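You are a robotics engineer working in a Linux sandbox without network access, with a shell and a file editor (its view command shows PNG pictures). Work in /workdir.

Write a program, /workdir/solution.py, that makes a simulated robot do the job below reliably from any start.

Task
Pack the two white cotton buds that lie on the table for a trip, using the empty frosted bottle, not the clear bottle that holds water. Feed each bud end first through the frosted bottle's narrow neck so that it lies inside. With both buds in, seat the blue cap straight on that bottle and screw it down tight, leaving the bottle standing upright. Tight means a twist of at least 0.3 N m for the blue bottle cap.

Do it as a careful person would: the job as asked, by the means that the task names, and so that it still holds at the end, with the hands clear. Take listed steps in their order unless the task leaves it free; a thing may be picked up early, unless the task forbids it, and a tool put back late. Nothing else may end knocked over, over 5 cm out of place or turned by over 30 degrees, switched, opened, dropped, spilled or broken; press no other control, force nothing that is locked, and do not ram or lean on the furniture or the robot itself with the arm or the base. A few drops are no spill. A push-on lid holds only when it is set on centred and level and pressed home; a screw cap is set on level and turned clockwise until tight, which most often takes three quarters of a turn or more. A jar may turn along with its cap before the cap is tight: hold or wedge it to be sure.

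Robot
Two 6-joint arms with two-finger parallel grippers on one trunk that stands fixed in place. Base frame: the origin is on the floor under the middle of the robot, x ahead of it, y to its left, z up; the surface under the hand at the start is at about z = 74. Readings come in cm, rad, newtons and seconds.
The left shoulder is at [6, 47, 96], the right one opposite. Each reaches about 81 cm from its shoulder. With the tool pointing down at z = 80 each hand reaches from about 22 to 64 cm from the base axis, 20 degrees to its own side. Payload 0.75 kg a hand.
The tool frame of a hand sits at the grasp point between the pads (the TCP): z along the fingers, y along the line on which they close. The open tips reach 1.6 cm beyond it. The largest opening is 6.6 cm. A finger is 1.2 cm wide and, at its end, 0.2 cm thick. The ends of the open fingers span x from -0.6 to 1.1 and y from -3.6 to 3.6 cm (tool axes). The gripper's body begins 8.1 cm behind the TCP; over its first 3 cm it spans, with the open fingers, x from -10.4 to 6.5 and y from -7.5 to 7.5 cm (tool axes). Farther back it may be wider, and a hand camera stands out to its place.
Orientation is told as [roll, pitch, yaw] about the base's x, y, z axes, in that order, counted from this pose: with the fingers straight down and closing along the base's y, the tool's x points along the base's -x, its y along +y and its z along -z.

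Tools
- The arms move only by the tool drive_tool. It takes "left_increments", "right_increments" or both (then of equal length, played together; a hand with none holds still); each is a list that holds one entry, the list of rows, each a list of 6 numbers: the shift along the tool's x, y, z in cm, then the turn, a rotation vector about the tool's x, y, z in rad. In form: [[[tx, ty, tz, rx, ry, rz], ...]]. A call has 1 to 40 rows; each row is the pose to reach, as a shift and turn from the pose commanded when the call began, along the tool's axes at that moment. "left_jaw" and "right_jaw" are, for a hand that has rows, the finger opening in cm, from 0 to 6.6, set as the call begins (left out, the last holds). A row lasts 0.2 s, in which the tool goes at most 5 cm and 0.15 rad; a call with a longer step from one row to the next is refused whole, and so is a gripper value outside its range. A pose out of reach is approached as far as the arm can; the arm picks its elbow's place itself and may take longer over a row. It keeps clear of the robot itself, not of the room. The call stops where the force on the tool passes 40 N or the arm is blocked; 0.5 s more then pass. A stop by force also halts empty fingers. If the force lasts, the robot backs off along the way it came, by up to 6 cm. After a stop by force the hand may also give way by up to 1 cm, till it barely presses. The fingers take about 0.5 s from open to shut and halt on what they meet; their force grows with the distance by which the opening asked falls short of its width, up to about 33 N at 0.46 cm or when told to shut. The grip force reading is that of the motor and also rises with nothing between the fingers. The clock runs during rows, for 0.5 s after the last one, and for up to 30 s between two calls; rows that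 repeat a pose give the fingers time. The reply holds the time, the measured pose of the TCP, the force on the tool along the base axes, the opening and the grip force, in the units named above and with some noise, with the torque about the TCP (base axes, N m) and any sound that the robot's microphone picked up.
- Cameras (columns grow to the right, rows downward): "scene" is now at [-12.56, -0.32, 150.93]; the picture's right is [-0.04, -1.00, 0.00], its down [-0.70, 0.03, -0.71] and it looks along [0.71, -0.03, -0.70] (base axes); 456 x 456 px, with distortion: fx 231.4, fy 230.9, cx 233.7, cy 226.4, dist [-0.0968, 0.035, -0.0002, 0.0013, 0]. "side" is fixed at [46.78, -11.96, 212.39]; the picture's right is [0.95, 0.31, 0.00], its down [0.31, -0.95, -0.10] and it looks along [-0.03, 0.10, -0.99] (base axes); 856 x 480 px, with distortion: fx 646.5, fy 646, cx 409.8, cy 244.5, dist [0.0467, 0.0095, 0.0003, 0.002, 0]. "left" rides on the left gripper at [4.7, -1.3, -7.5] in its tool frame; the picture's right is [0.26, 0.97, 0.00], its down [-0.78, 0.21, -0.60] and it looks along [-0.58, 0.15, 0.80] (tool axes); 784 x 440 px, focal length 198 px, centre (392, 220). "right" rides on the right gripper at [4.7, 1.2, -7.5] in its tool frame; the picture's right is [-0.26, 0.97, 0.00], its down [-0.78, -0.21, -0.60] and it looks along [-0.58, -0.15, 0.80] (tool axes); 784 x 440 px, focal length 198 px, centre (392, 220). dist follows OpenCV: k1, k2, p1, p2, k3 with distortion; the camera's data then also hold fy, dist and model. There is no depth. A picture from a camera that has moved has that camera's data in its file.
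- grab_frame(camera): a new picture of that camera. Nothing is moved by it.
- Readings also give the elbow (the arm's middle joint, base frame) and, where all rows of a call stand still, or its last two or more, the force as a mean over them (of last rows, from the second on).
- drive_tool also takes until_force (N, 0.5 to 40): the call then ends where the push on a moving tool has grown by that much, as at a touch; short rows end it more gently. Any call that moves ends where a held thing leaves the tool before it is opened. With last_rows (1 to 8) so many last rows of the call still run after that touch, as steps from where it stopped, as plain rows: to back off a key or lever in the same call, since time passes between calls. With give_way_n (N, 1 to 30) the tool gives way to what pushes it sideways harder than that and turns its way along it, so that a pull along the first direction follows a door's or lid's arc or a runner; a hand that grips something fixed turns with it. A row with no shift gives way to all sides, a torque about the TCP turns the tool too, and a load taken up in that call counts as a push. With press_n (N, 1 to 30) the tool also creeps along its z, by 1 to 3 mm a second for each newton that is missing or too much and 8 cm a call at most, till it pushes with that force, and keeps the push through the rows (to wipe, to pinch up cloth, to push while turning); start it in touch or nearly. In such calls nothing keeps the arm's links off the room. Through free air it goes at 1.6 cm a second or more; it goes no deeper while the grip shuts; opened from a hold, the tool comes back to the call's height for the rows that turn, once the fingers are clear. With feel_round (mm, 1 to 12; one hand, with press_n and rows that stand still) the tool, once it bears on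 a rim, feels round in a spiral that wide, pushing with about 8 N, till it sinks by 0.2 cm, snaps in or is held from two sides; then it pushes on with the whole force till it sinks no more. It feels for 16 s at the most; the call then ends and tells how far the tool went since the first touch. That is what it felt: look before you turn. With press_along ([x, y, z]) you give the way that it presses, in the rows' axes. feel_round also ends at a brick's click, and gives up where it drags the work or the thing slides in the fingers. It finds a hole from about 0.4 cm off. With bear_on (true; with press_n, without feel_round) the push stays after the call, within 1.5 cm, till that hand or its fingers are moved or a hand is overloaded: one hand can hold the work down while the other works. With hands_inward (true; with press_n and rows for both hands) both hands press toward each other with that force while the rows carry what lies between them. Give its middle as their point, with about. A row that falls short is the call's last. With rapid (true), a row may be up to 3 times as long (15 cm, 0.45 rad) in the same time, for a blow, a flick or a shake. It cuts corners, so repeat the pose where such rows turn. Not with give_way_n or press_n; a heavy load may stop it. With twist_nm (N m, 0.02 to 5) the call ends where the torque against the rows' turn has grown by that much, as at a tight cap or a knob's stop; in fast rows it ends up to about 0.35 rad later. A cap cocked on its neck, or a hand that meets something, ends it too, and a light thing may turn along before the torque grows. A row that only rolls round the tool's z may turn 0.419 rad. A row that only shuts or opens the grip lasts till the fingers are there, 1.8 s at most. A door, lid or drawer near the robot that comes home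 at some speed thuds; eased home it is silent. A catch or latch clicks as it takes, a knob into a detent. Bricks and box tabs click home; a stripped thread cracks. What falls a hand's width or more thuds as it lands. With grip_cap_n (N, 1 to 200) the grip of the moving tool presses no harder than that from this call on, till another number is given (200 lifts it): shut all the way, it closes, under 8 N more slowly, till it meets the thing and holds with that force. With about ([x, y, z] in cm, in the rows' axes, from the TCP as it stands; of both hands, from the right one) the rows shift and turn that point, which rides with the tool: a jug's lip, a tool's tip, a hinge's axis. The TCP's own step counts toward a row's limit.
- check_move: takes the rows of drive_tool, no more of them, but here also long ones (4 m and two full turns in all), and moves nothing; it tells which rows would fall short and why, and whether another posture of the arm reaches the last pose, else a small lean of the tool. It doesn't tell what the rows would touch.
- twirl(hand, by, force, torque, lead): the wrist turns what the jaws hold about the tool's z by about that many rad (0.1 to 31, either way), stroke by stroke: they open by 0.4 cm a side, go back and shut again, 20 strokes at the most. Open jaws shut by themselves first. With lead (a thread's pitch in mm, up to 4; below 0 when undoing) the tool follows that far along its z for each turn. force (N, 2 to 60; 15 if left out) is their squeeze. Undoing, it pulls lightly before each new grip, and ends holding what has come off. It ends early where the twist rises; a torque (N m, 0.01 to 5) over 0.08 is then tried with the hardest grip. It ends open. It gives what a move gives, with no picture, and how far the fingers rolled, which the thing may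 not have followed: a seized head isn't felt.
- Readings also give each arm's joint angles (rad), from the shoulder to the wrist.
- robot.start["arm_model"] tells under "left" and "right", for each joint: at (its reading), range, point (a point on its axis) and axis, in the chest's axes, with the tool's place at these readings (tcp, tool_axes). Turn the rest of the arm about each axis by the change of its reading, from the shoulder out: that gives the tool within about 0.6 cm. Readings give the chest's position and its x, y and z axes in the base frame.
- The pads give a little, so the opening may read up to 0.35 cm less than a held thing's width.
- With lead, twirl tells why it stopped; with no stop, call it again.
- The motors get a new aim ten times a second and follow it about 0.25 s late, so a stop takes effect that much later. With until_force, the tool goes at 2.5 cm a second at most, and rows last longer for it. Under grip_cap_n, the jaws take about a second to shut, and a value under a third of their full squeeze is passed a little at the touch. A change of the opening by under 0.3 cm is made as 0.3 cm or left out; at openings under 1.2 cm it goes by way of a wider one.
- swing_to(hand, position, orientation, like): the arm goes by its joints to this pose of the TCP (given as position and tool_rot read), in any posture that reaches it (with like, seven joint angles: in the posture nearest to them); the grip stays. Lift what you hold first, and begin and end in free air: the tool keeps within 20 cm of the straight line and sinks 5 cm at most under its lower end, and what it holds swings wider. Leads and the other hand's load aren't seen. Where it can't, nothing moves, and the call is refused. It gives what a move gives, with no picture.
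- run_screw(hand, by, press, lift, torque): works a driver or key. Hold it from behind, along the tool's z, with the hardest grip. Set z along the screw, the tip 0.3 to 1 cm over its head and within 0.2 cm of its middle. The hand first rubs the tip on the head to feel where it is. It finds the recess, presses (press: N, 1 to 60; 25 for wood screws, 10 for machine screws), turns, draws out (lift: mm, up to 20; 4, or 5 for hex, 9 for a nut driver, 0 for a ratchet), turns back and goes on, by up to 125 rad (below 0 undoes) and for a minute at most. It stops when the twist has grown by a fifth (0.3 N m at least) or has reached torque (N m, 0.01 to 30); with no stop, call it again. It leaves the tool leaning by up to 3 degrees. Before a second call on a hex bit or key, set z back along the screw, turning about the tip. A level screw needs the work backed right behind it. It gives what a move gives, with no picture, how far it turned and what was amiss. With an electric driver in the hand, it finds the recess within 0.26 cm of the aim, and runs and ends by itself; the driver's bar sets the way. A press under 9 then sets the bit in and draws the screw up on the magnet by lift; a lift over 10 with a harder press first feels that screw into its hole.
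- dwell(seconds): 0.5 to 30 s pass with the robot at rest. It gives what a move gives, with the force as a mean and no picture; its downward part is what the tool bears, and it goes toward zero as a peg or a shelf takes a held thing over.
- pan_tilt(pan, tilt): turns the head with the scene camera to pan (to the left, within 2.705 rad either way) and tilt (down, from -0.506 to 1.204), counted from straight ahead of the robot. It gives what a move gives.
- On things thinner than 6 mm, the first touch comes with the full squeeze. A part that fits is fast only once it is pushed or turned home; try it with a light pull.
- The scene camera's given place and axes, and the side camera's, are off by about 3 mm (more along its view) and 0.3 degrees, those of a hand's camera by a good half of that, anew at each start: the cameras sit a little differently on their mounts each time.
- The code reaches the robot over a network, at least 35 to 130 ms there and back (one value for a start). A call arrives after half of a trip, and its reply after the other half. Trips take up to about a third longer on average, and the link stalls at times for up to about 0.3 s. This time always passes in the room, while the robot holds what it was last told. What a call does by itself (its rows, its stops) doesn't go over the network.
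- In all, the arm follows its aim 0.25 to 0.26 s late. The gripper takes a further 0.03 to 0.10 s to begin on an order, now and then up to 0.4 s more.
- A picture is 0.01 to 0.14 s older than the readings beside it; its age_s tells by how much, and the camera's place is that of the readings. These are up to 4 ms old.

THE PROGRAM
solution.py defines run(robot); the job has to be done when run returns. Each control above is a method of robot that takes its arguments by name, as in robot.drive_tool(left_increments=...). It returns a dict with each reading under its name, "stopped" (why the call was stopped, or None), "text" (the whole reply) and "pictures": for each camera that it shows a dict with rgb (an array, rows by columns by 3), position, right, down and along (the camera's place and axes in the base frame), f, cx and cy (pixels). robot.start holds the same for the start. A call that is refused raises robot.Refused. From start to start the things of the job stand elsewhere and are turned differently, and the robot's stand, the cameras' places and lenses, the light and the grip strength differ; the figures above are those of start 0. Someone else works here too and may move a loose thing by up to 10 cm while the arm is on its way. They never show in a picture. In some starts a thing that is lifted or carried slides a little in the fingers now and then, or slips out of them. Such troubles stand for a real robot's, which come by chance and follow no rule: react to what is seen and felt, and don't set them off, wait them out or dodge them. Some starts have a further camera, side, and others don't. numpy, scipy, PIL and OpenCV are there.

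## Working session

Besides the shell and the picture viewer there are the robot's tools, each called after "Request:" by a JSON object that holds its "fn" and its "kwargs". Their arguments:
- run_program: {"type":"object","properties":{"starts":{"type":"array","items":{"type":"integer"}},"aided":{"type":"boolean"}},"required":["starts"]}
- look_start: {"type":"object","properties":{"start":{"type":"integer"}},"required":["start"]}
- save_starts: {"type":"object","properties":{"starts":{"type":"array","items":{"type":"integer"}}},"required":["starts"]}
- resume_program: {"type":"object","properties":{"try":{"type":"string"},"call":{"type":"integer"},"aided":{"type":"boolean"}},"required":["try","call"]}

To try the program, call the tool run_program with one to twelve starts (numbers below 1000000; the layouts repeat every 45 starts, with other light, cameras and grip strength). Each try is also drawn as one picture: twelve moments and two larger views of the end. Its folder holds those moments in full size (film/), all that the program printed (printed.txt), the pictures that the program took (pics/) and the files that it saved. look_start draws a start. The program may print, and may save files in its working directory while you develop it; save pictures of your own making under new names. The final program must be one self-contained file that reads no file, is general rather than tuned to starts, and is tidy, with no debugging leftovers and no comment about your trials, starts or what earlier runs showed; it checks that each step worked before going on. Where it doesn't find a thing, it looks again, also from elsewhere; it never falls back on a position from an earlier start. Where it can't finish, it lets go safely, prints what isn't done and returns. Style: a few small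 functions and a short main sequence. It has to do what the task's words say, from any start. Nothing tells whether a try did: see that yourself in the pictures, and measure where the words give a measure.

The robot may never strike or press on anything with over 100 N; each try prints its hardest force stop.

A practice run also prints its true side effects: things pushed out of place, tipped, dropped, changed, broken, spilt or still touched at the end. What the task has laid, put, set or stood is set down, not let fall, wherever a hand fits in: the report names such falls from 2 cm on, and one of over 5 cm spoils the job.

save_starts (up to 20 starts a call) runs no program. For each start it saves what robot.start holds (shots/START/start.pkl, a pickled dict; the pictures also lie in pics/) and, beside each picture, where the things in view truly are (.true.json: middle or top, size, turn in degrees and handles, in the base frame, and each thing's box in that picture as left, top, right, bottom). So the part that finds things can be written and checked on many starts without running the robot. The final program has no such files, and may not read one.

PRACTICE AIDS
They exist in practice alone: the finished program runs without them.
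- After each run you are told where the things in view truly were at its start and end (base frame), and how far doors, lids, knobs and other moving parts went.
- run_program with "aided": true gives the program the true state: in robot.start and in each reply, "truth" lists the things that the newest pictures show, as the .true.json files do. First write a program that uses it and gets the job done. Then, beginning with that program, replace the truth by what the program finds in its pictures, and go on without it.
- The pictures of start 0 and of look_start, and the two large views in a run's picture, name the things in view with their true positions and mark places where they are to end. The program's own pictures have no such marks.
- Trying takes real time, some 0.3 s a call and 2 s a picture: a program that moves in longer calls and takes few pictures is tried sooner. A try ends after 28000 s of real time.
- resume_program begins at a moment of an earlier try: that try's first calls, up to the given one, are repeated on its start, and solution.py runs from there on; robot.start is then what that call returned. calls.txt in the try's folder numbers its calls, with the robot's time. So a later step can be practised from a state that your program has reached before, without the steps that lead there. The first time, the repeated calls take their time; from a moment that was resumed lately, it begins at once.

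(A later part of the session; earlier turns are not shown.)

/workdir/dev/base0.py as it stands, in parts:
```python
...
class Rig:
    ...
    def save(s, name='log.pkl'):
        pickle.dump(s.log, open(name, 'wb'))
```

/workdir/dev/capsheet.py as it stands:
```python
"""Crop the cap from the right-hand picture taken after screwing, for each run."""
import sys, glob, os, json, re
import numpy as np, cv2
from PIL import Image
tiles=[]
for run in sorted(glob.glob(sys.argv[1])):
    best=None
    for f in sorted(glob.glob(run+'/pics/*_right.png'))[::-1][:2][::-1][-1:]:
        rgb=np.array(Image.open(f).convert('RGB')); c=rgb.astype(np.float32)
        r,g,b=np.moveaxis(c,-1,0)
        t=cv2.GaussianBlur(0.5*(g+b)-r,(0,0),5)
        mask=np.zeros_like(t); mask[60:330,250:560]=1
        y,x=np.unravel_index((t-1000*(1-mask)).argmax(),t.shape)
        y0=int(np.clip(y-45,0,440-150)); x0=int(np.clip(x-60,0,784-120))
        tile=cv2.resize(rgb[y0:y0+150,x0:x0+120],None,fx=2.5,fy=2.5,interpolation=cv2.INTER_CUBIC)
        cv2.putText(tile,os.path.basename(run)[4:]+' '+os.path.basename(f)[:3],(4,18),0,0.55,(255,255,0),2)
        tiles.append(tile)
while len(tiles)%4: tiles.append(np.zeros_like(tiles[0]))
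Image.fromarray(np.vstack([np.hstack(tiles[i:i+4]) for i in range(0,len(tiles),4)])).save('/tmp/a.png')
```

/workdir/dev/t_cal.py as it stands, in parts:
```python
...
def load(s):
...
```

View /tmp/b511.png

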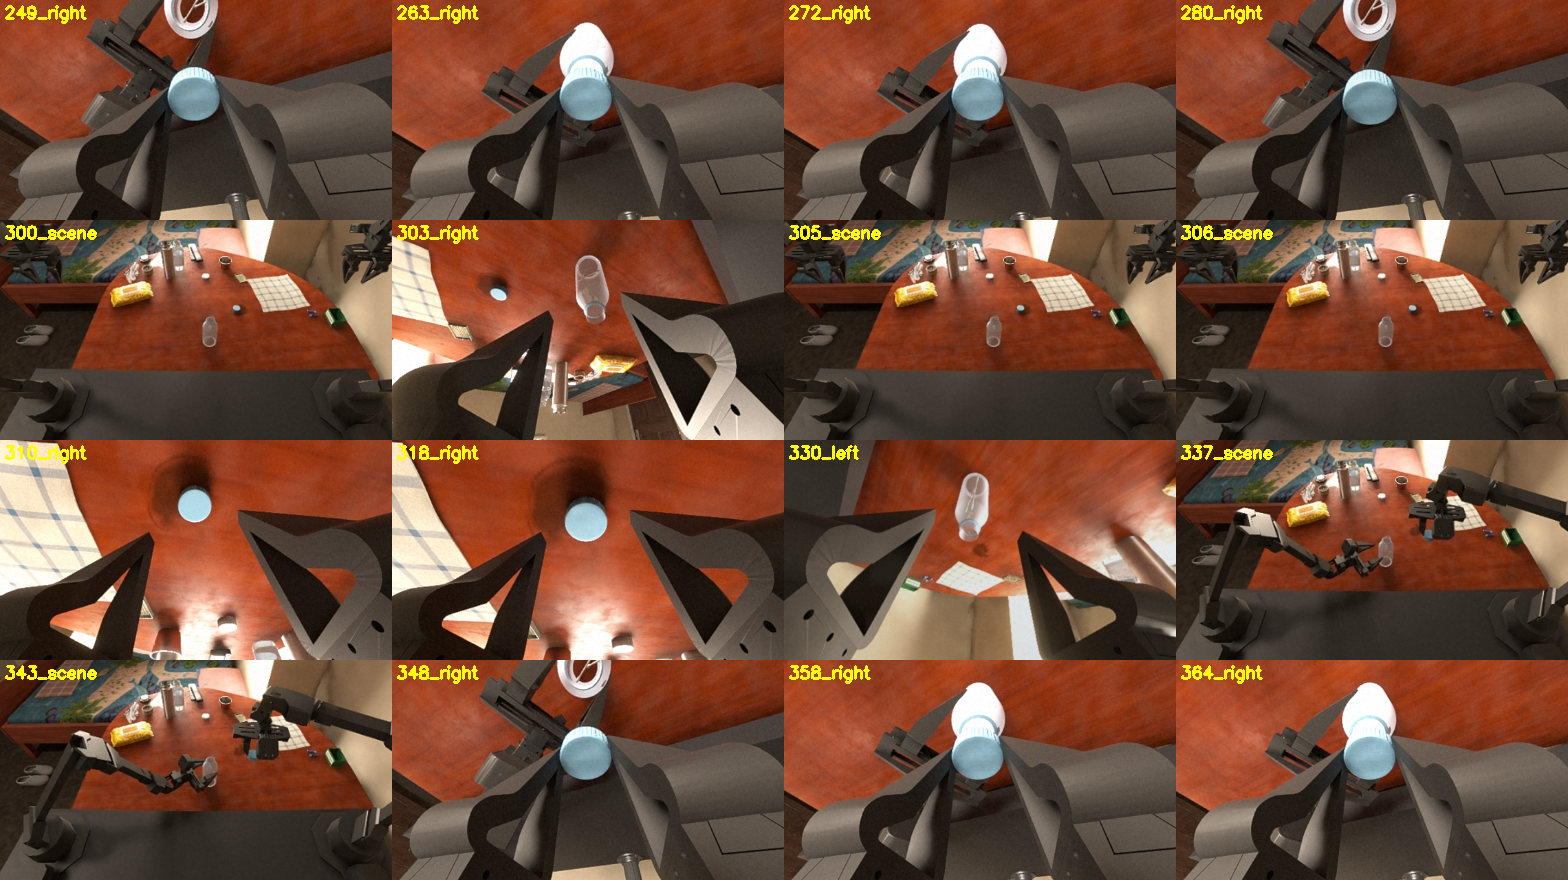

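Request:
{"fn": "run_program", "kwargs": {"starts": [512,513,514,515,516,517,518,519,520,521,522,523]}}

```text
start 512: the program ran to its end; ended at 462 s after 265 calls; force stops 0; side effects: none; picture: runs/031_start512/film.png
truly, at the start (base frame, cm): cotton bud middle [28.1, -13.1, 74.2], turned -142.0 degrees; frosted bottle middle [44.6, -16.7, 82.1], turned -24.0 degrees; cotton bud middle [30.7, 5.1, 74.2], turned 99.0 degrees; blue bottle cap middle [35.0, -25.1, 74.8], turned -180.0 degrees
truly, at the end (base frame, cm): cotton bud middle [44.0, -16.5, 77.2], turned -125.0 degrees; frosted bottle middle [44.3, -16.6, 82.1], turned -13.0 degrees; cotton bud middle [44.6, -16.8, 77.2], turned 52.0 degrees; blue bottle cap middle [44.3, -16.6, 89.9], turned 64.0 degrees; battery middle [50.5, -56.0, 74.5], turned 90.0 degrees; battery middle [53.0, -56.0, 74.5], turned -100.0 degrees; used battery box middle [48.0, -65.5, 76.2], turned -180.0 degrees
truly, parts that move: wipe pack lid turns from 0 (shut) to 150 (open) degrees: -0 at the start, -0 to -0 on the way, -0 at the end
Both buds are in the bottle and the cap is tight.

start 513: the program ran to its end; ended at 505 s after 280 calls; force stops 0; side effects: none; picture: runs/031_start513/film.png
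truly, at the start (base frame, cm): cotton bud middle [49.3, -5.1, 74.2], turned 120.0 degrees; frosted bottle middle [63.3, -6.6, 82.1], turned -168.0 degrees; cotton bud middle [40.0, 10.5, 74.2], turned 124.0 degrees; blue bottle cap middle [50.2, -18.0, 74.8], turned 180.0 degrees
truly, at the end (base frame, cm): cotton bud middle [64.0, -6.6, 77.9], turned 16.0 degrees; frosted bottle middle [62.9, -6.9, 82.1], turned -163.0 degrees; cotton bud middle [63.7, -7.3, 77.7], turned 174.0 degrees; battery middle [55.5, -56.0, 74.5], turned 90.0 degrees; used battery box middle [53.0, -65.5, 76.2], turned 180.0 degrees
truly, parts that move: wipe pack lid turns from 0 (shut) to 150 (open) degrees: -0 at the start, -0 to -0 on the way, -0 at the end
Both buds are in the bottle and the cap is tight.

start 514: the program ran to its end; ended at 482 s after 274 calls; force stops 0; side effects: none; picture: runs/031_start514/film.png
truly, at the start (base frame, cm): cotton bud middle [31.0, 24.7, 74.2], turned -10.0 degrees; frosted bottle middle [37.3, 4.7, 82.1], turned -16.0 degrees; cotton bud middle [37.1, 33.9, 74.2], turned -151.0 degrees; wipe pack lid middle [64.5, 41.5, 79.0], turned to -0.0 degrees (shut 0.0, open 150.0)
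truly, at the end (base frame, cm): cotton bud middle [37.2, 4.7, 77.2], turned -116.0 degrees; frosted bottle middle [37.0, 4.9, 82.1], turned -21.0 degrees; cotton bud middle [35.9, 4.0, 77.9], turned 21.0 degrees; battery middle [50.5, -51.0, 74.5], turned 90.0 degrees; used battery box middle [48.0, -60.5, 76.2], turned -180.0 degrees; battery middle [53.0, -51.0, 74.5], turned -100.0 degrees
truly, parts that move: wipe pack lid turns from 0 (shut) to 150 (open) degrees: -0 at the start, -0 to -0 on the way, -0 at the end
the fingers did not shut on the bud
Both buds are in the bottle and the cap is tight.

start 515: the program ran to its end; ended at 495 s after 264 calls; force stops 0; side effects: none; picture: runs/031_start515/film.png
truly, at the start (base frame, cm): cotton bud middle [47.3, 7.5, 74.2], turned 172.0 degrees; frosted bottle middle [38.7, 5.5, 82.1], turned 6.0 degrees; cotton bud middle [35.3, 22.0, 74.2], turned -18.0 degrees; blue bottle cap middle [40.8, -13.0, 74.8], turned 180.0 degrees
truly, at the end (base frame, cm): cotton bud middle [39.3, 8.7, 77.2], turned 60.0 degrees; frosted bottle middle [38.8, 9.0, 82.1], turned 15.0 degrees; cotton bud middle [38.8, 9.0, 77.1], turned 165.0 degrees; battery middle [50.5, -51.0, 74.5], turned 90.0 degrees; used battery box middle [48.0, -60.5, 76.2], turned 180.0 degrees; battery middle [53.0, -51.0, 74.5], turned -100.0 degrees; blue bottle cap middle [38.8, 9.0, 89.9], turned 136.0 degrees
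truly, parts that move: wipe pack lid turns from 0 (shut) to 150 (open) degrees: -0 at the start, -0 to -0 on the way, -0 at the end
Both buds are in the bottle and the cap is tight.

start 516: the program ran to its end; ended at 527 s after 294 calls; force stops 0; side effects: none; picture: runs/031_start516/film.png
truly, at the start (base frame, cm): cotton bud middle [53.7, 15.6, 74.2], turned -88.0 degrees; frosted bottle middle [46.5, 2.4, 82.1], turned 2.0 degrees; cotton bud middle [47.2, 28.6, 74.2], turned -152.0 degrees; blue bottle cap middle [40.0, 1.0, 74.8], turned -180.0 degrees
truly, at the end (base frame, cm): cotton bud middle [46.4, 1.9, 77.1], turned -162.0 degrees; frosted bottle middle [46.4, 1.8, 82.1], turned 21.0 degrees; cotton bud middle [47.3, 1.7, 77.8], turned 167.0 degrees; used battery box middle [53.0, -60.5, 76.2], turned -180.0 degrees; battery middle [55.5, -51.0, 74.5], turned 90.0 degrees; battery middle [58.0, -51.0, 74.5], turned -100.0 degrees
truly, parts that move: wipe pack lid turns from 0 (shut) to 150 (open) degrees: -0 at the start, -0 to -0 on the way, -0 at the end
the fingers did not shut on the bud
Both buds are in the bottle and the cap is tight.

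start 517: the program ran to its end; ended at 485 s after 271 calls; force stops 0; side effects: none; picture: runs/031_start517/film.png
truly, at the start (base frame, cm): cotton bud middle [48.1, 13.2, 74.2], turned -156.0 degrees; frosted bottle middle [56.2, -6.3, 82.1], turned 115.0 degrees; cotton bud middle [44.4, 20.3, 74.2], turned 130.0 degrees; blue bottle cap middle [46.8, -13.0, 74.8], turned 180.0 degrees
truly, at the end (base frame, cm): cotton bud middle [57.6, -6.0, 77.2], turned 71.0 degrees; frosted bottle middle [57.3, -6.0, 82.1], turned 124.0 degrees; cotton bud middle [56.7, -5.8, 77.4], turned 52.0 degrees; battery middle [50.5, -51.0, 74.5], turned 90.0 degrees; used battery box middle [48.0, -60.5, 76.2], turned 180.0 degrees; battery middle [53.0, -51.0, 74.5], turned -100.0 degrees
truly, parts that move: wipe pack lid turns from 0 (shut) to 150 (open) degrees: -0 at the start, -0 to -0 on the way, -0 at the end
the fingers did not shut on the bud
Both buds are in the bottle and the cap is tight.

start 518: the program ran to its end; ended at 452 s after 253 calls; force stops 0; side effects: none; picture: runs/031_start518/film.png
truly, at the start (base frame, cm): cotton bud middle [33.0, -0.7, 74.2], turned 170.0 degrees; frosted bottle middle [50.8, -10.2, 82.1], turned 130.0 degrees; cotton bud middle [34.6, 22.2, 74.2], turned -114.0 degrees; blue bottle cap middle [35.0, -20.3, 74.8], turned 180.0 degrees
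truly, at the end (base frame, cm): cotton bud middle [46.4, -12.9, 77.1], turned 62.0 degrees; frosted bottle middle [46.4, -12.9, 82.1], turned 152.0 degrees; cotton bud middle [45.0, -13.7, 78.0], turned -149.0 degrees; battery middle [50.5, -51.0, 74.5], turned 90.0 degrees; used battery box middle [48.0, -60.5, 76.2], turned 180.0 degrees; blue bottle cap middle [46.4, -12.9, 89.9], turned 127.0 degrees; battery middle [53.0, -51.0, 74.5], turned -100.0 degrees
truly, parts that move: wipe pack lid turns from 0 (shut) to 150 (open) degrees: -0 at the start, -0 to -0 on the way, -0 at the end
Both buds are in the bottle and the cap is tight.

start 519: the program ran to its end; ended at 527 s after 284 calls; force stops 0; side effects: none; picture: runs/031_start519/film.png
truly, at the start (base frame, cm): cotton bud middle [29.2, -15.0, 74.2], turned -148.0 degrees; frosted bottle middle [43.8, -21.7, 82.1], turned 158.0 degrees; cotton bud middle [44.8, 8.1, 74.2], turned -71.0 degrees; blue bottle cap middle [35.0, -27.1, 74.8], turned 180.0 degrees; wipe pack lid middle [64.5, 36.5, 79.0], turned to -0.0 degrees (shut 0.0, open 150.0); wet wipe pack middle [64.5, 36.5, 76.6], turned 112.0 degrees
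truly, at the end (base frame, cm): cotton bud middle [43.0, -20.5, 77.9], turned 118.0 degrees; frosted bottle middle [43.6, -21.7, 82.1], turned 178.0 degrees; cotton bud middle [43.4, -21.9, 77.2], turned -55.0 degrees; blue bottle cap middle [43.6, -21.7, 89.9], turned 62.0 degrees; battery middle [50.5, -56.0, 74.5], turned 90.0 degrees; battery middle [53.0, -56.0, 74.5], turned -100.0 degrees; used battery box middle [48.0, -65.5, 76.2], turned 180.0 degrees
truly, parts that move: wipe pack lid turns from 0 (shut) to 150 (open) degrees: -0 at the start, -0 to -0 on the way, -0 at the end
no hand gets at the thing to pick
Both buds are in the bottle and the cap is tight.

start 520: the program ran to its end; ended at 550 s after 299 calls; force stops 0; side effects: none; picture: runs/031_start520/film.png
truly, at the start (base frame, cm): cotton bud middle [61.1, 10.1, 74.2], turned 114.0 degrees; frosted bottle middle [61.0, -10.7, 82.1], turned 139.0 degrees; cotton bud middle [51.6, 21.8, 74.2], turned -72.0 degrees; blue bottle cap middle [53.5, -13.0, 74.8], turned 180.0 degrees
truly, at the end (base frame, cm): cotton bud middle [60.3, -10.9, 77.2], turned 45.0 degrees; frosted bottle middle [60.4, -11.0, 82.1], turned 160.0 degrees; cotton bud middle [61.5, -10.4, 77.9], turned 47.0 degrees; used battery box middle [48.0, -60.5, 76.2], turned 180.0 degrees; battery middle [50.5, -51.0, 74.5], turned 90.0 degrees; battery middle [53.0, -51.0, 74.5], turned -100.0 degrees
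truly, parts that move: wipe pack lid turns from 0 (shut) to 150 (open) degrees: -0 at the start, -0 to -0 on the way, -0 at the end
the fingers did not shut on the bud
Both buds are in the bottle and the cap is tight.

start 521: the program ran to its end; ended at 443 s after 250 calls; force stops 0; side effects: none; picture: runs/031_start521/film.png
truly, at the start (base frame, cm): cotton bud middle [31.4, 24.1, 74.2], turned -159.0 degrees; frosted bottle middle [35.0, 10.2, 82.1], turned -22.0 degrees; cotton bud middle [41.6, 28.4, 74.2], turned 144.0 degrees
truly, at the end (base frame, cm): cotton bud middle [34.5, 8.7, 77.9], turned 66.0 degrees; frosted bottle middle [34.9, 10.0, 82.1], turned -20.0 degrees; cotton bud middle [33.9, 10.9, 77.9], turned -35.0 degrees; battery middle [50.5, -51.0, 74.5], turned 90.0 degrees; used battery box middle [48.0, -60.5, 76.2], turned -180.0 degrees; battery middle [53.0, -51.0, 74.5], turned -100.0 degrees; blue bottle cap middle [34.9, 10.0, 89.9], turned 48.0 degrees
truly, parts that move: wipe pack lid turns from 0 (shut) to 150 (open) degrees: -0 at the start, -0 to -0 on the way, -0 at the end
Both buds are in the bottle and the cap is tight.

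start 522: the program ran to its end; ended at 470 s after 256 calls; force stops 0; side effects: none; picture: runs/031_start522/film.png
truly, at the start (base frame, cm): cotton bud middle [42.9, 7.9, 74.2], turned 117.0 degrees; frosted bottle middle [26.0, -3.5, 82.1], turned -86.0 degrees; cotton bud middle [30.7, 20.6, 74.2], turned 51.0 degrees; blue bottle cap middle [29.9, -13.0, 74.8], turned 180.0 degrees
truly, at the end (base frame, cm): cotton bud middle [26.3, -4.2, 77.7], turned 59.0 degrees; frosted bottle middle [26.3, -3.4, 82.1], turned -71.0 degrees; cotton bud middle [25.6, -4.5, 77.9], turned 41.0 degrees; battery middle [50.5, -51.0, 74.5], turned 90.0 degrees; used battery box middle [48.0, -60.5, 76.2], turned 180.0 degrees; battery middle [53.0, -51.0, 74.5], turned -100.0 degrees
truly, parts that move: wipe pack lid turns from 0 (shut) to 150 (open) degrees: -0 at the start, -0 to -0 on the way, -0 at the end
Both buds are in the bottle and the cap is tight.

start 523: the program ran to its end; ended at 371 s after 210 calls; force stops 0; side effects: none; picture: runs/031_start523/film.png
truly, at the start (base frame, cm): cotton bud middle [44.3, -6.0, 74.2], turned 89.0 degrees; frosted bottle middle [37.2, -10.9, 82.1], turned -138.0 degrees; cotton bud middle [27.0, 1.2, 74.2], turned -170.0 degrees; blue bottle cap middle [35.0, -30.4, 74.8], turned 180.0 degrees; battery middle [50.5, -51.0, 74.5], turned 90.0 degrees; battery middle [53.0, -51.0, 74.5], turned -100.0 degrees; white bottle cap middle [60.0, -15.4, 74.8], turned 180.0 degrees
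truly, at the end (base frame, cm): cotton bud middle [36.9, -10.4, 77.1], turned -38.0 degrees; frosted bottle middle [36.9, -10.4, 82.1], turned -128.0 degrees; cotton bud middle [37.1, -11.4, 77.8], turned 123.0 degrees; battery middle [50.5, -51.0, 74.5], turned 90.0 degrees; used battery box middle [48.0, -60.5, 76.2], turned 180.0 degrees; battery middle [53.0, -51.0, 74.5], turned -100.0 degrees; blue bottle cap middle [36.9, -10.4, 89.9], turned 71.0 degrees
truly, parts that move: wipe pack lid turns from 0 (shut) to 150 (open) degrees: -0 at the start, -0 to -0 on the way, -0 at the end
Both buds are in the bottle and the cap is tight.
```

```bash
cd /workdir && cmp solution.py dev/final_030.py && echo same && python dev/capsheet.py 'runs/031_start*' && cat dev/budtrack.py | head -40; ls runs/031_start518/pics | grep png | tr '\n' ' '
```

```text
same
import sys, glob, json, os
import numpy as np
from PIL import Image
sys.path.insert(0,'/workdir'); import solution as S
for run in sys.argv[1:]:
    print(run); last=None
    for f in sorted(glob.glob(f'/workdir/runs/{run}/pics/*_scene.png'))[1:]:
        if int(os.path.basename(f)[:3])>200: break
        p=json.load(open(f[:-4]+'.json')); p=p.get('camera',p) if isinstance(p.get('camera'),dict) else p
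        p['rgb']=np.array(Image.open(f).convert('RGB'))
        b=[np.round(x[:2,3],0).tolist() for x in S.find_buds(S.View(p))]
        print('  ',os.path.basename(f)[:3],b)
000_left.png 000_right.png 000_scene.png 000_side.png 005_scene.png 008_left.png 012_left.png 015_left.png 019_left.png 022_left.png 026_left.png 031_right.png 034_right.png 038_right.png 042_right.png 045_right.png 049_right.png 051_scene.png 052_scene.png 053_scene.png 054_scene.png 057_right.png 065_scene.png 070_scene.png 083_scene.png 088_left.png 107_left.png 114_right.png 120_right.png 124_right.png 131_scene.png 132_scene.png 136_right.png 151_right.png 159_left.png 163_left.png 166_left.png 173_scene.png 174_scene.png 177_right.png 179_scene.png 180_scene.png 181_scene.png 185_right.png 188_right.png 202_left.png 210_scene.png 214_scene.png 219_right.png 228_right.png 234_right.png 261_right.png 263_scene.png 264_scene.png 267_right.png 273_scene.png 278_scene.png 288_scene.png 
```

View /tmp/a.png

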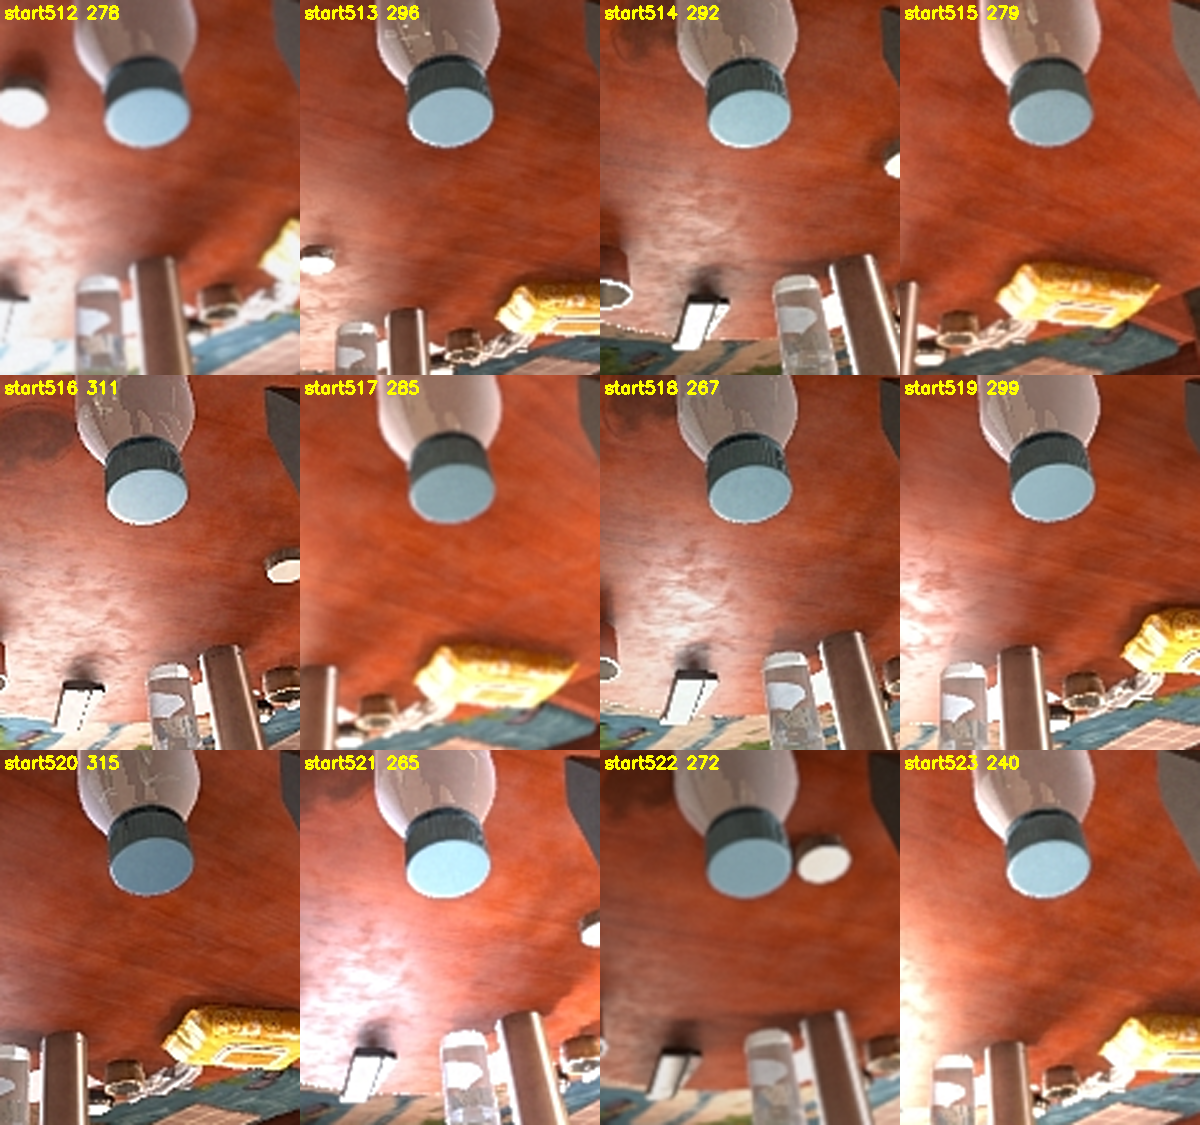

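View /workdir/runs/031_start518/film.png

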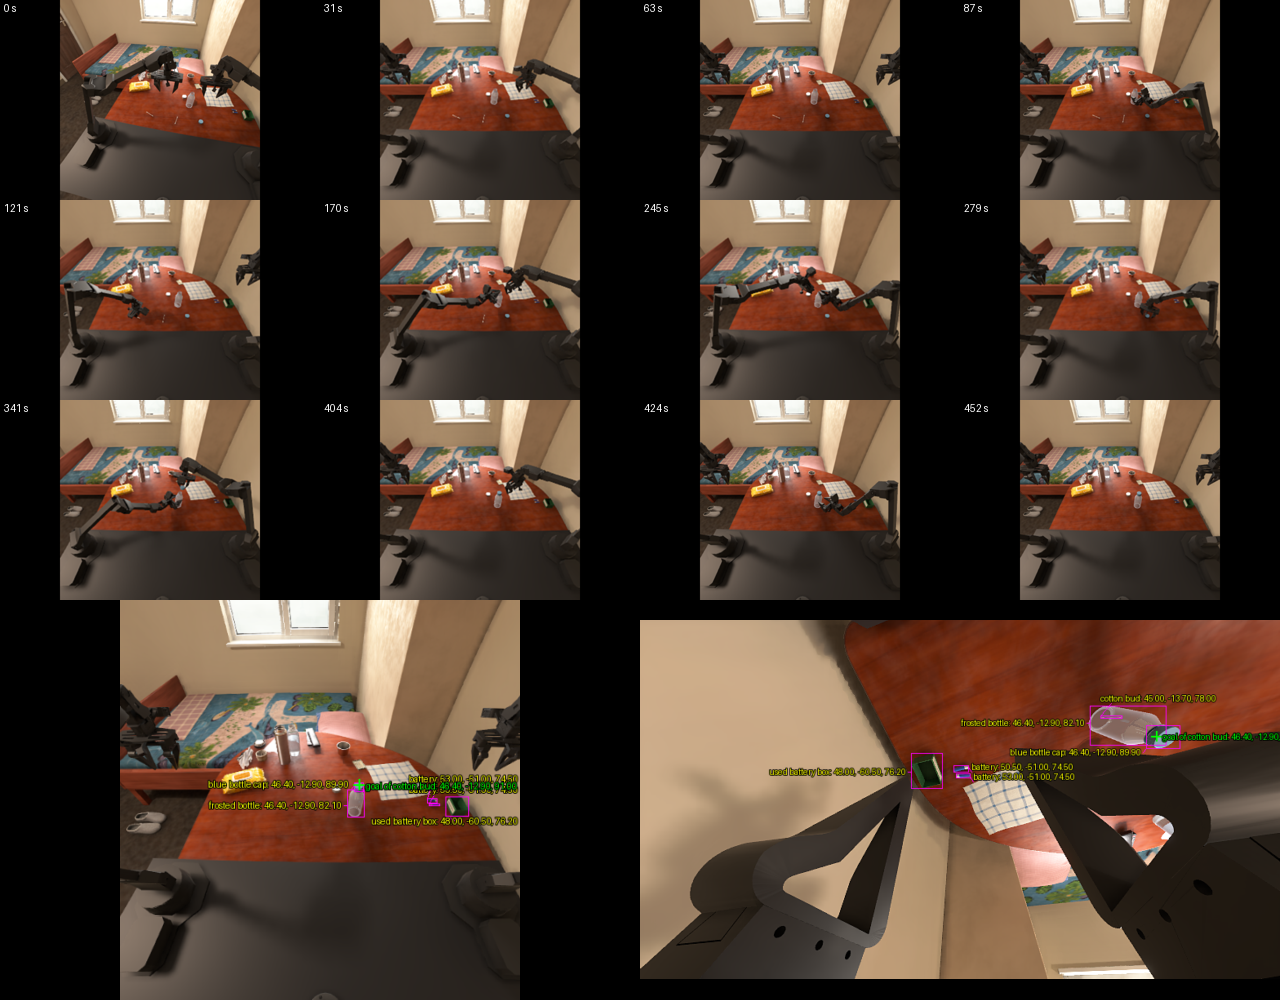

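```bash
cd /workdir && grep -n "home" solution.py; python - <<'E'
from PIL import Image
import numpy as np, cv2, json
fs=['005_scene','051_scene','054_scene','065_scene','288_scene']
tiles=[]
for n in fs:
    im=np.array(Image.open(f'runs/031_start518/pics/{n}.png').convert('RGB'))
    p=json.load(open(f'runs/031_start518/pics/{n}.json'))
    print(n, {k:p[k] for k in p if k in('along','position')})
    im=cv2.resize(im[170:300,200:330],None,fx=2.4,fy=2.4,interpolation=cv2.INTER_CUBIC)
    cv2.putText(im,n,(4,18),0,0.55,(255,255,0),2)
    tiles.append(im)
Image.fromarray(np.hstack(tiles)).save('/tmp/b518.png')
E
```

```text
807:        self.home = None        # where it stood before it was carried
1016:    if cell.home is None:
1017:        cell.home = cell.bottle
1050:    if length(cell.bottle - cell.home) > 4:
1051:        move_bottle(cell, [], lambda places: length(places - cell.home))
1389:    if cell.home is not None and not attempt(cell, return_bottle, 4):
005_scene {'position': [-12.88, 0.01, 150.39], 'along': [0.6597, 0.0014, -0.7516]}
051_scene {'position': [-12.88, 0.01, 150.39], 'along': [0.6597, 0.0014, -0.7516]}
054_scene {'position': [-12.88, 0.01, 150.39], 'along': [0.6597, 0.0014, -0.7516]}
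065_scene {'position': [-12.88, 0.01, 150.39], 'along': [0.6597, 0.0014, -0.7516]}
288_scene {'position': [-12.88, 0.01, 150.39], 'along': [0.6597, 0.0014, -0.7516]}
```

View /tmp/b518.png

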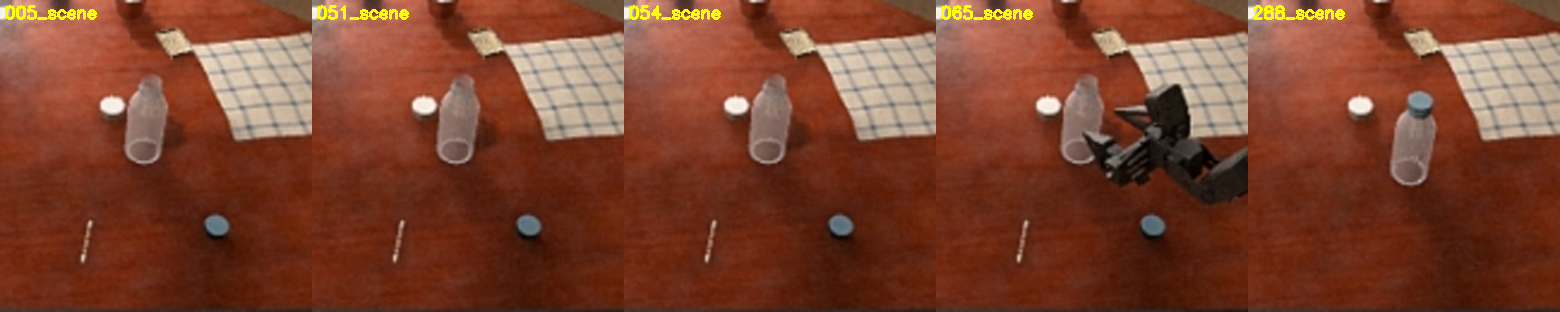

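```bash
cd /workdir && sed -n 790,1060p solution.py
```

```text
# ---------------------------------------------------------------- looking about

# Hand poses for pictures of the table: azimuth, radius, height, pitch, spin, skew.
CALIBRATION_SPOTS = [(0.5, 40, 26), (0.9, 50, 26, 0, 1.2), (0.9, 52, 26, 0, -1.5), (0.8, 62, 28, 0.7, 2.8),
                     (0.9, 60, 30, 0.8, 1.5, 0.4), (0.35, 33, 26, 0, -1.0)]
SEARCH_SPOTS = [(0.2, 36, 28), (0.8, 36, 28), (0.9, 51, 27), (0.6, 64, 29, 0.7, 2.8)]


class Cell:
    """The two arms and the head, with what is known of the job so far."""

    def __init__(self, robot):
        self.link = Link(robot)
        self.left, self.right = self.arms = self.link.arms
        self.head = None        # the true pose of the head's camera
        self.bottle = None      # where the bottle was last seen
        self.home = None        # where it stood before it was carried
        self.tried = []         # the places at which a thing has been reached for in vain
        self.capped = False     # whether the cap may be on the bottle
        self.holding = {}       # for a hand that holds something: the pose at which to set it down

    def other(self, arm):
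        return self.left if arm is self.right else self.right

    def between(self, arm, tool, others):
        """The least room between an arm at this pose and the other arm at any of those."""
        middles, radii = arm.balls(tool)
        return min(((length(middles[:, None] - m) - radii[:, None] - r).min()
                    for m, r in map(self.other(arm).balls, others)), default=np.inf)

    def park(self):
        for arm in self.arms:
            arm.park()

    def overview(self):
        view = self.link.picture("scene")
        view.pose = self.head
        for arm in self.arms:
            view.hide_balls(*arm.balls(arm.pose))
        return view

    def views(self):
        """Pictures of the table: from the head first, then from several places with each hand."""
        self.park()
        yield self.overview()
        for arm in self.arms:
            for spot in SEARCH_SPOTS:
                arm.swing(arm.polar(*spot))
                yield arm.look()
            arm.park()

    def untried(self, things):
        """The first of these poses that has not been reached for twice in vain, or None."""
        found = (thing for thing in things if thing is not None)
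        return next((thing for thing in found if sum(length(thing[:3, 3] - p) < 2 for p in self.tried) < 2), None)

    def search(self, finder, name):
        for view in self.views():
            found = finder(view)
            if found is not None:
                self.park()
                return found
        self.tried.clear()
        raise Trouble(f"{name} was not found")

    def without_bottle(self, view):
        view.hide(self.bottle + outline([(z, r + 0.5) for z, r in BOTTLE], view.eye - self.bottle)[0])
        return view


def calibrate(cell):
    """Find the errors of both arms' readings from pictures of the table."""
    cell.park()
    cell.link.call("pan_tilt", pan=0.0, tilt=0.85)
    overview, views = cell.link.picture("scene"), []
    for arm in cell.arms:
        for spot in CALIBRATION_SPOTS:
            arm.swing(arm.polar(*spot))
            views.append(arm.look())
        arm.park()
    views, spread, agreement = align(overview, views)
    cell.head = views[0].pose
    for arm, own in zip(cell.arms, np.arange(1, len(views)).reshape(2, -1)):
        own = own[agreement[own] > 0.55]
        if len(own) < 4 or fit_errors(arm, [views[i] for i in own], spread[own]) > 0.3:
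            raise Trouble(f"the {arm.name} arm could not be calibrated")


def locate_bottle(cell):
    cell.bottle = cell.search(find_bottle, "the frosted bottle")


def see_bottle(cell, view, within=np.inf):
    place = find_bottle(view, cell.bottle)
    if place is None or length(place - cell.bottle) > within:
        raise Trouble("the bottle is not seen where it stood")
    cell.bottle = place
    return place


def watch_bottle(cell, arm, others=()):
    """Measure the bottle's place with a hand's camera, clear of these poses of the other hand; gives the picture."""
    for _ in range(3):
        back = -heading(arm.toward(cell.bottle))
        spots = [arm.facing(cell.bottle + (RIM + 9) * UP + far * back, pitch)
                 for far in (9, 13, 17, 21, 25) for pitch in (0.25, 0.5, 0.75)]
        arm.line(next((s for s in spots if arm.reaches(s) and cell.between(arm, s, others) > 3.5), spots[-1]))
        view, expected = arm.look(), cell.bottle
        if length(see_bottle(cell, view) - expected) < 3:
            return view
    raise Trouble("the bottle does not stay in its place")


def check_bottle(cell):
    """Make sure from the head that the bottle has not been moved."""
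    view, places = cell.overview(), table_grid(0.6, around(cell.bottle, 2.7)).reshape(-1, 3)
    scores = outline_scores(view, view.pale, BOTTLE, places, 0.25)
    if scores[length(places - cell.bottle) < 1.0].max() < max(0.3, 0.85 * scores.max()):
        raise Trouble("the bottle has been moved")


def free_places(cell, views, start, things):
    """Places on the table, each with the free room round it and the least room on the way there from start."""
    step, area = 0.5, (18, 80, -40, 32)
    grid, views = table_grid(step, area), [cell.without_bottle(view) for view in views]
    seen, wood = (np.array([v.sample(getattr(v, name), grid) > 0.5 for v in views]) for name in ("open", "wood"))
    free = seen.any(0) & ~(seen & ~wood).any(0) | (length(grid - start) < 4.5)
    for thing in things:
        free &= length((grid - thing)[..., :2]) > 2.5
    places = grid[grid[..., 0] > 25]
    ways = (np.linspace(start, places, 30)[..., :2] - area[::2]) / step
    room = ndimage.map_coordinates(ndimage.distance_transform_edt(free) * step, np.moveaxis(ways, -1, 0), order=1)
    return places, room[-1], room.min(0)


# ---------------------------------------------------------------- grasping and carrying

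HOVER = pose([0, 0, -6.5])               # from a grasp to where the hand looks at the thing


def reachable(grasps):
    """Of (cost, arm, pose) grasps, the cheapest few that are in reach."""
    usable = (g for g in sorted(grasps, key=lambda g: g[0]) if g[1].reaches(g[2]) and g[1].reaches(g[1].above(g[2])))
    return list(itertools.islice(usable, 40))


def clearance(arm, tool, bottle):
    """How near the arm comes to the bottle at a pose."""
    middles, radii = arm.balls(tool)
    on_axis = bottle + np.clip(middles[:, 2:] - TABLE, 0, RIM - 3) * UP
    return (length(middles - on_axis) - radii - 3).min()


def best_grasp(cell, grasps):
    """The arm and the pose of the best grasp on the way to which the wrist is calm and the bottle is clear, or None."""
    rated = []
    for cost, arm, tool in grasps:
        way = arm.path(arm.above(tool @ HOVER), tool @ HOVER, 4) + [tool] + arm.path(tool, arm.above(tool), 4)
        room, q = min(clearance(arm, step, cell.bottle) for step in way), arm.solve(tool)
        whirl = abs(np.diff([arm.solve(step) for step in way], axis=0)).max()
        far_side = carry(tool, HAND_BALLS[:, :3])[:, 0].max()
        if room > 1.0 and whirl < 0.6:
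            cost += lack(room, 4) + 8 * lack(q[2], 1.0) + 0.1 * abs(q[5]) + 0.5 * lack(62, far_side)
            rated.append((cost, arm, tool))
    return min(rated, key=lambda grasp: grasp[0])[1:] if rated else None


def hover(cell, thing, grasps, finder):
    """Bring a hand over a thing, following it with the hand's camera; gives the arm, its grasp and the thing."""
    for _ in range(3):
        best = best_grasp(cell, grasps(cell, thing))
        if best is None:
            raise Trouble("no hand gets at the thing to pick")
        arm, tool = best
        cell.other(arm).park()
        arm.travel(tool @ HOVER, OPEN)
        planned, thing = thing, finder(arm.look(), thing[:3, 3])
        if thing is None:
            raise Trouble("the thing to pick is not where it was seen")
        if thing[:3, 0] @ planned[:3, 0] < 0:
            thing = thing @ pose(axes=turn(np.pi * UP))
        tool = thing @ np.linalg.inv(planned) @ tool
        far, angle = gap(planned, thing)
        if far < 2.0 and angle < 0.3 and arm.reaches(tool):
            return arm, tool, thing
    raise Trouble("the hand could not be brought over the thing to pick")


def release(cell, arm, jaw=OPEN):
    """Open a hand and take it clear, drawing it back first if it is at the bottle."""
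    arm.grip(jaw)
    cell.holding.pop(arm, None)
    back = 0 if cell.bottle is None else lack(length((arm.pose[:3, 3] - cell.bottle)[:2]), 6.5)
    if back > 0.5 and arm.height < RIM + 5:
        arm.line(arm.pose @ pose([0, 0, -back]), 1.0)
    arm.park()


def side_grip(arm, place, dip, back=0.0):
    """The pose that holds a bottle at this place from the side, keeping the hand off the robot's stand."""
    yaw = max(arm.side * arm.toward(place), np.arccos(np.clip((place[0] - 23.5) / 14, 0, 1)))
    return aim(place + BODY_GRIP * UP, arm.side * yaw, LEVEL - dip) @ pose([0, 0, -back])


def grip_bottle(cell, arm, dip):
    """Move in on the bottle's body from the side, with the fingers dipping below level, and shut them on it."""
    arm.travel(side_grip(arm, cell.bottle, dip, 6.5), OPEN)
    for back in (5.0, 0.0):
        arm.go(side_grip(arm, cell.bottle, dip, back), 0.7, 0.2)
        check_bottle(cell)
    opening = arm.grip(0, 9, grip_cap_n=18)
    if opening < 5.0:
        raise Trouble("the fingers did not shut on the bottle")


def move_bottle(cell, things, rate):
    """Carry the bottle, just over the table, to the free place to which rate gives the least cost."""
    arm = cell.right if 38 < cell.right.distance(cell.bottle) < 75 else cell.left
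    views = [cell.overview(), watch_bottle(cell, arm)]
    places, room, way = free_places(cell, views, cell.bottle, things)
    beyond = lack(18, abs(arm.distance(places) - 56.5))
    best = (rate(places) + 10 * lack(room, 4.5) + 0.5 * lack(way, 4) + 100 * beyond).argmin()
    lift = (1.6 if way[best] > 3.7 else 3.8) * UP
    dip = 0.25 + 0.04 * lack(min(cell.bottle[0], places[best, 0]), 31)      # more near the robot's stand
    grip_bottle(cell, arm, dip)
    if cell.home is None:
        cell.home = cell.bottle
    start = cell.holding[arm] = arm.pose
    end = shifted(side_grip(arm, places[best], dip), (arm.height - BODY_GRIP) * UP)
    arm.line(shifted(start, lift), 0.5)
    arm.line(shifted(end, lift), 1.2)
    cell.holding[arm], cell.bottle = end, places[best]
    arm.line(shifted(end, -0.15 * UP), 0.4)
    release(cell, arm)
    see_bottle(cell, cell.overview())


def out_of_reach(cell, places, margin=0.0):
    """How far a bottle there is from where the right hand gets over it and both hands get to it level."""
    return (lack(6 - margin, abs(cell.right.distance(places) - 48)) + lack(places[..., 0], 33 + margin)
            + lack(12 - margin, abs(cell.left.distance(places) - 62.5)))


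def make_room(cell, thing, grasps):
    """Move the bottle if the hands cannot work on it, or if it is in the way of grasping the thing."""
    def rate(places):
        far = length(places - cell.bottle)
        return (100 * out_of_reach(cell, places, 1.0) + 0.05 * far + 3 * lack(far, 4)
                + 3 * lack(length(places - things[0]), 12) + sum(0.3 * lack(length(places - t), 16) for t in things))

    if grasps and (out_of_reach(cell, cell.bottle) or best_grasp(cell, grasps) is None):
        view = cell.without_bottle(cell.overview())
        things = [t[:3, 3] for t in [thing, find_cap(view)] + find_buds(view) if t is not None]
        move_bottle(cell, things, rate)


def return_bottle(cell):
    """Put the bottle back where it stood before it was carried."""
    locate_bottle(cell)
    if length(cell.bottle - cell.home) > 4:
        move_bottle(cell, [], lambda places: length(places - cell.home))


# ---------------------------------------------------------------- the buds

def bud_grasps(cell, bud):
    """Pinches near either end of the bud. For a far bud the hand leans, and stands askew: shutting turns the bud."""
    grasps = []
    for way, lean, skew in itertools.product((bud[:3, 0], -bud[:3, 0]), (0, 0.2, 0.35, 0.5, 0.6, 0.7, 0.77),
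                                             0.2 * np.arange(-5, 6)):
```

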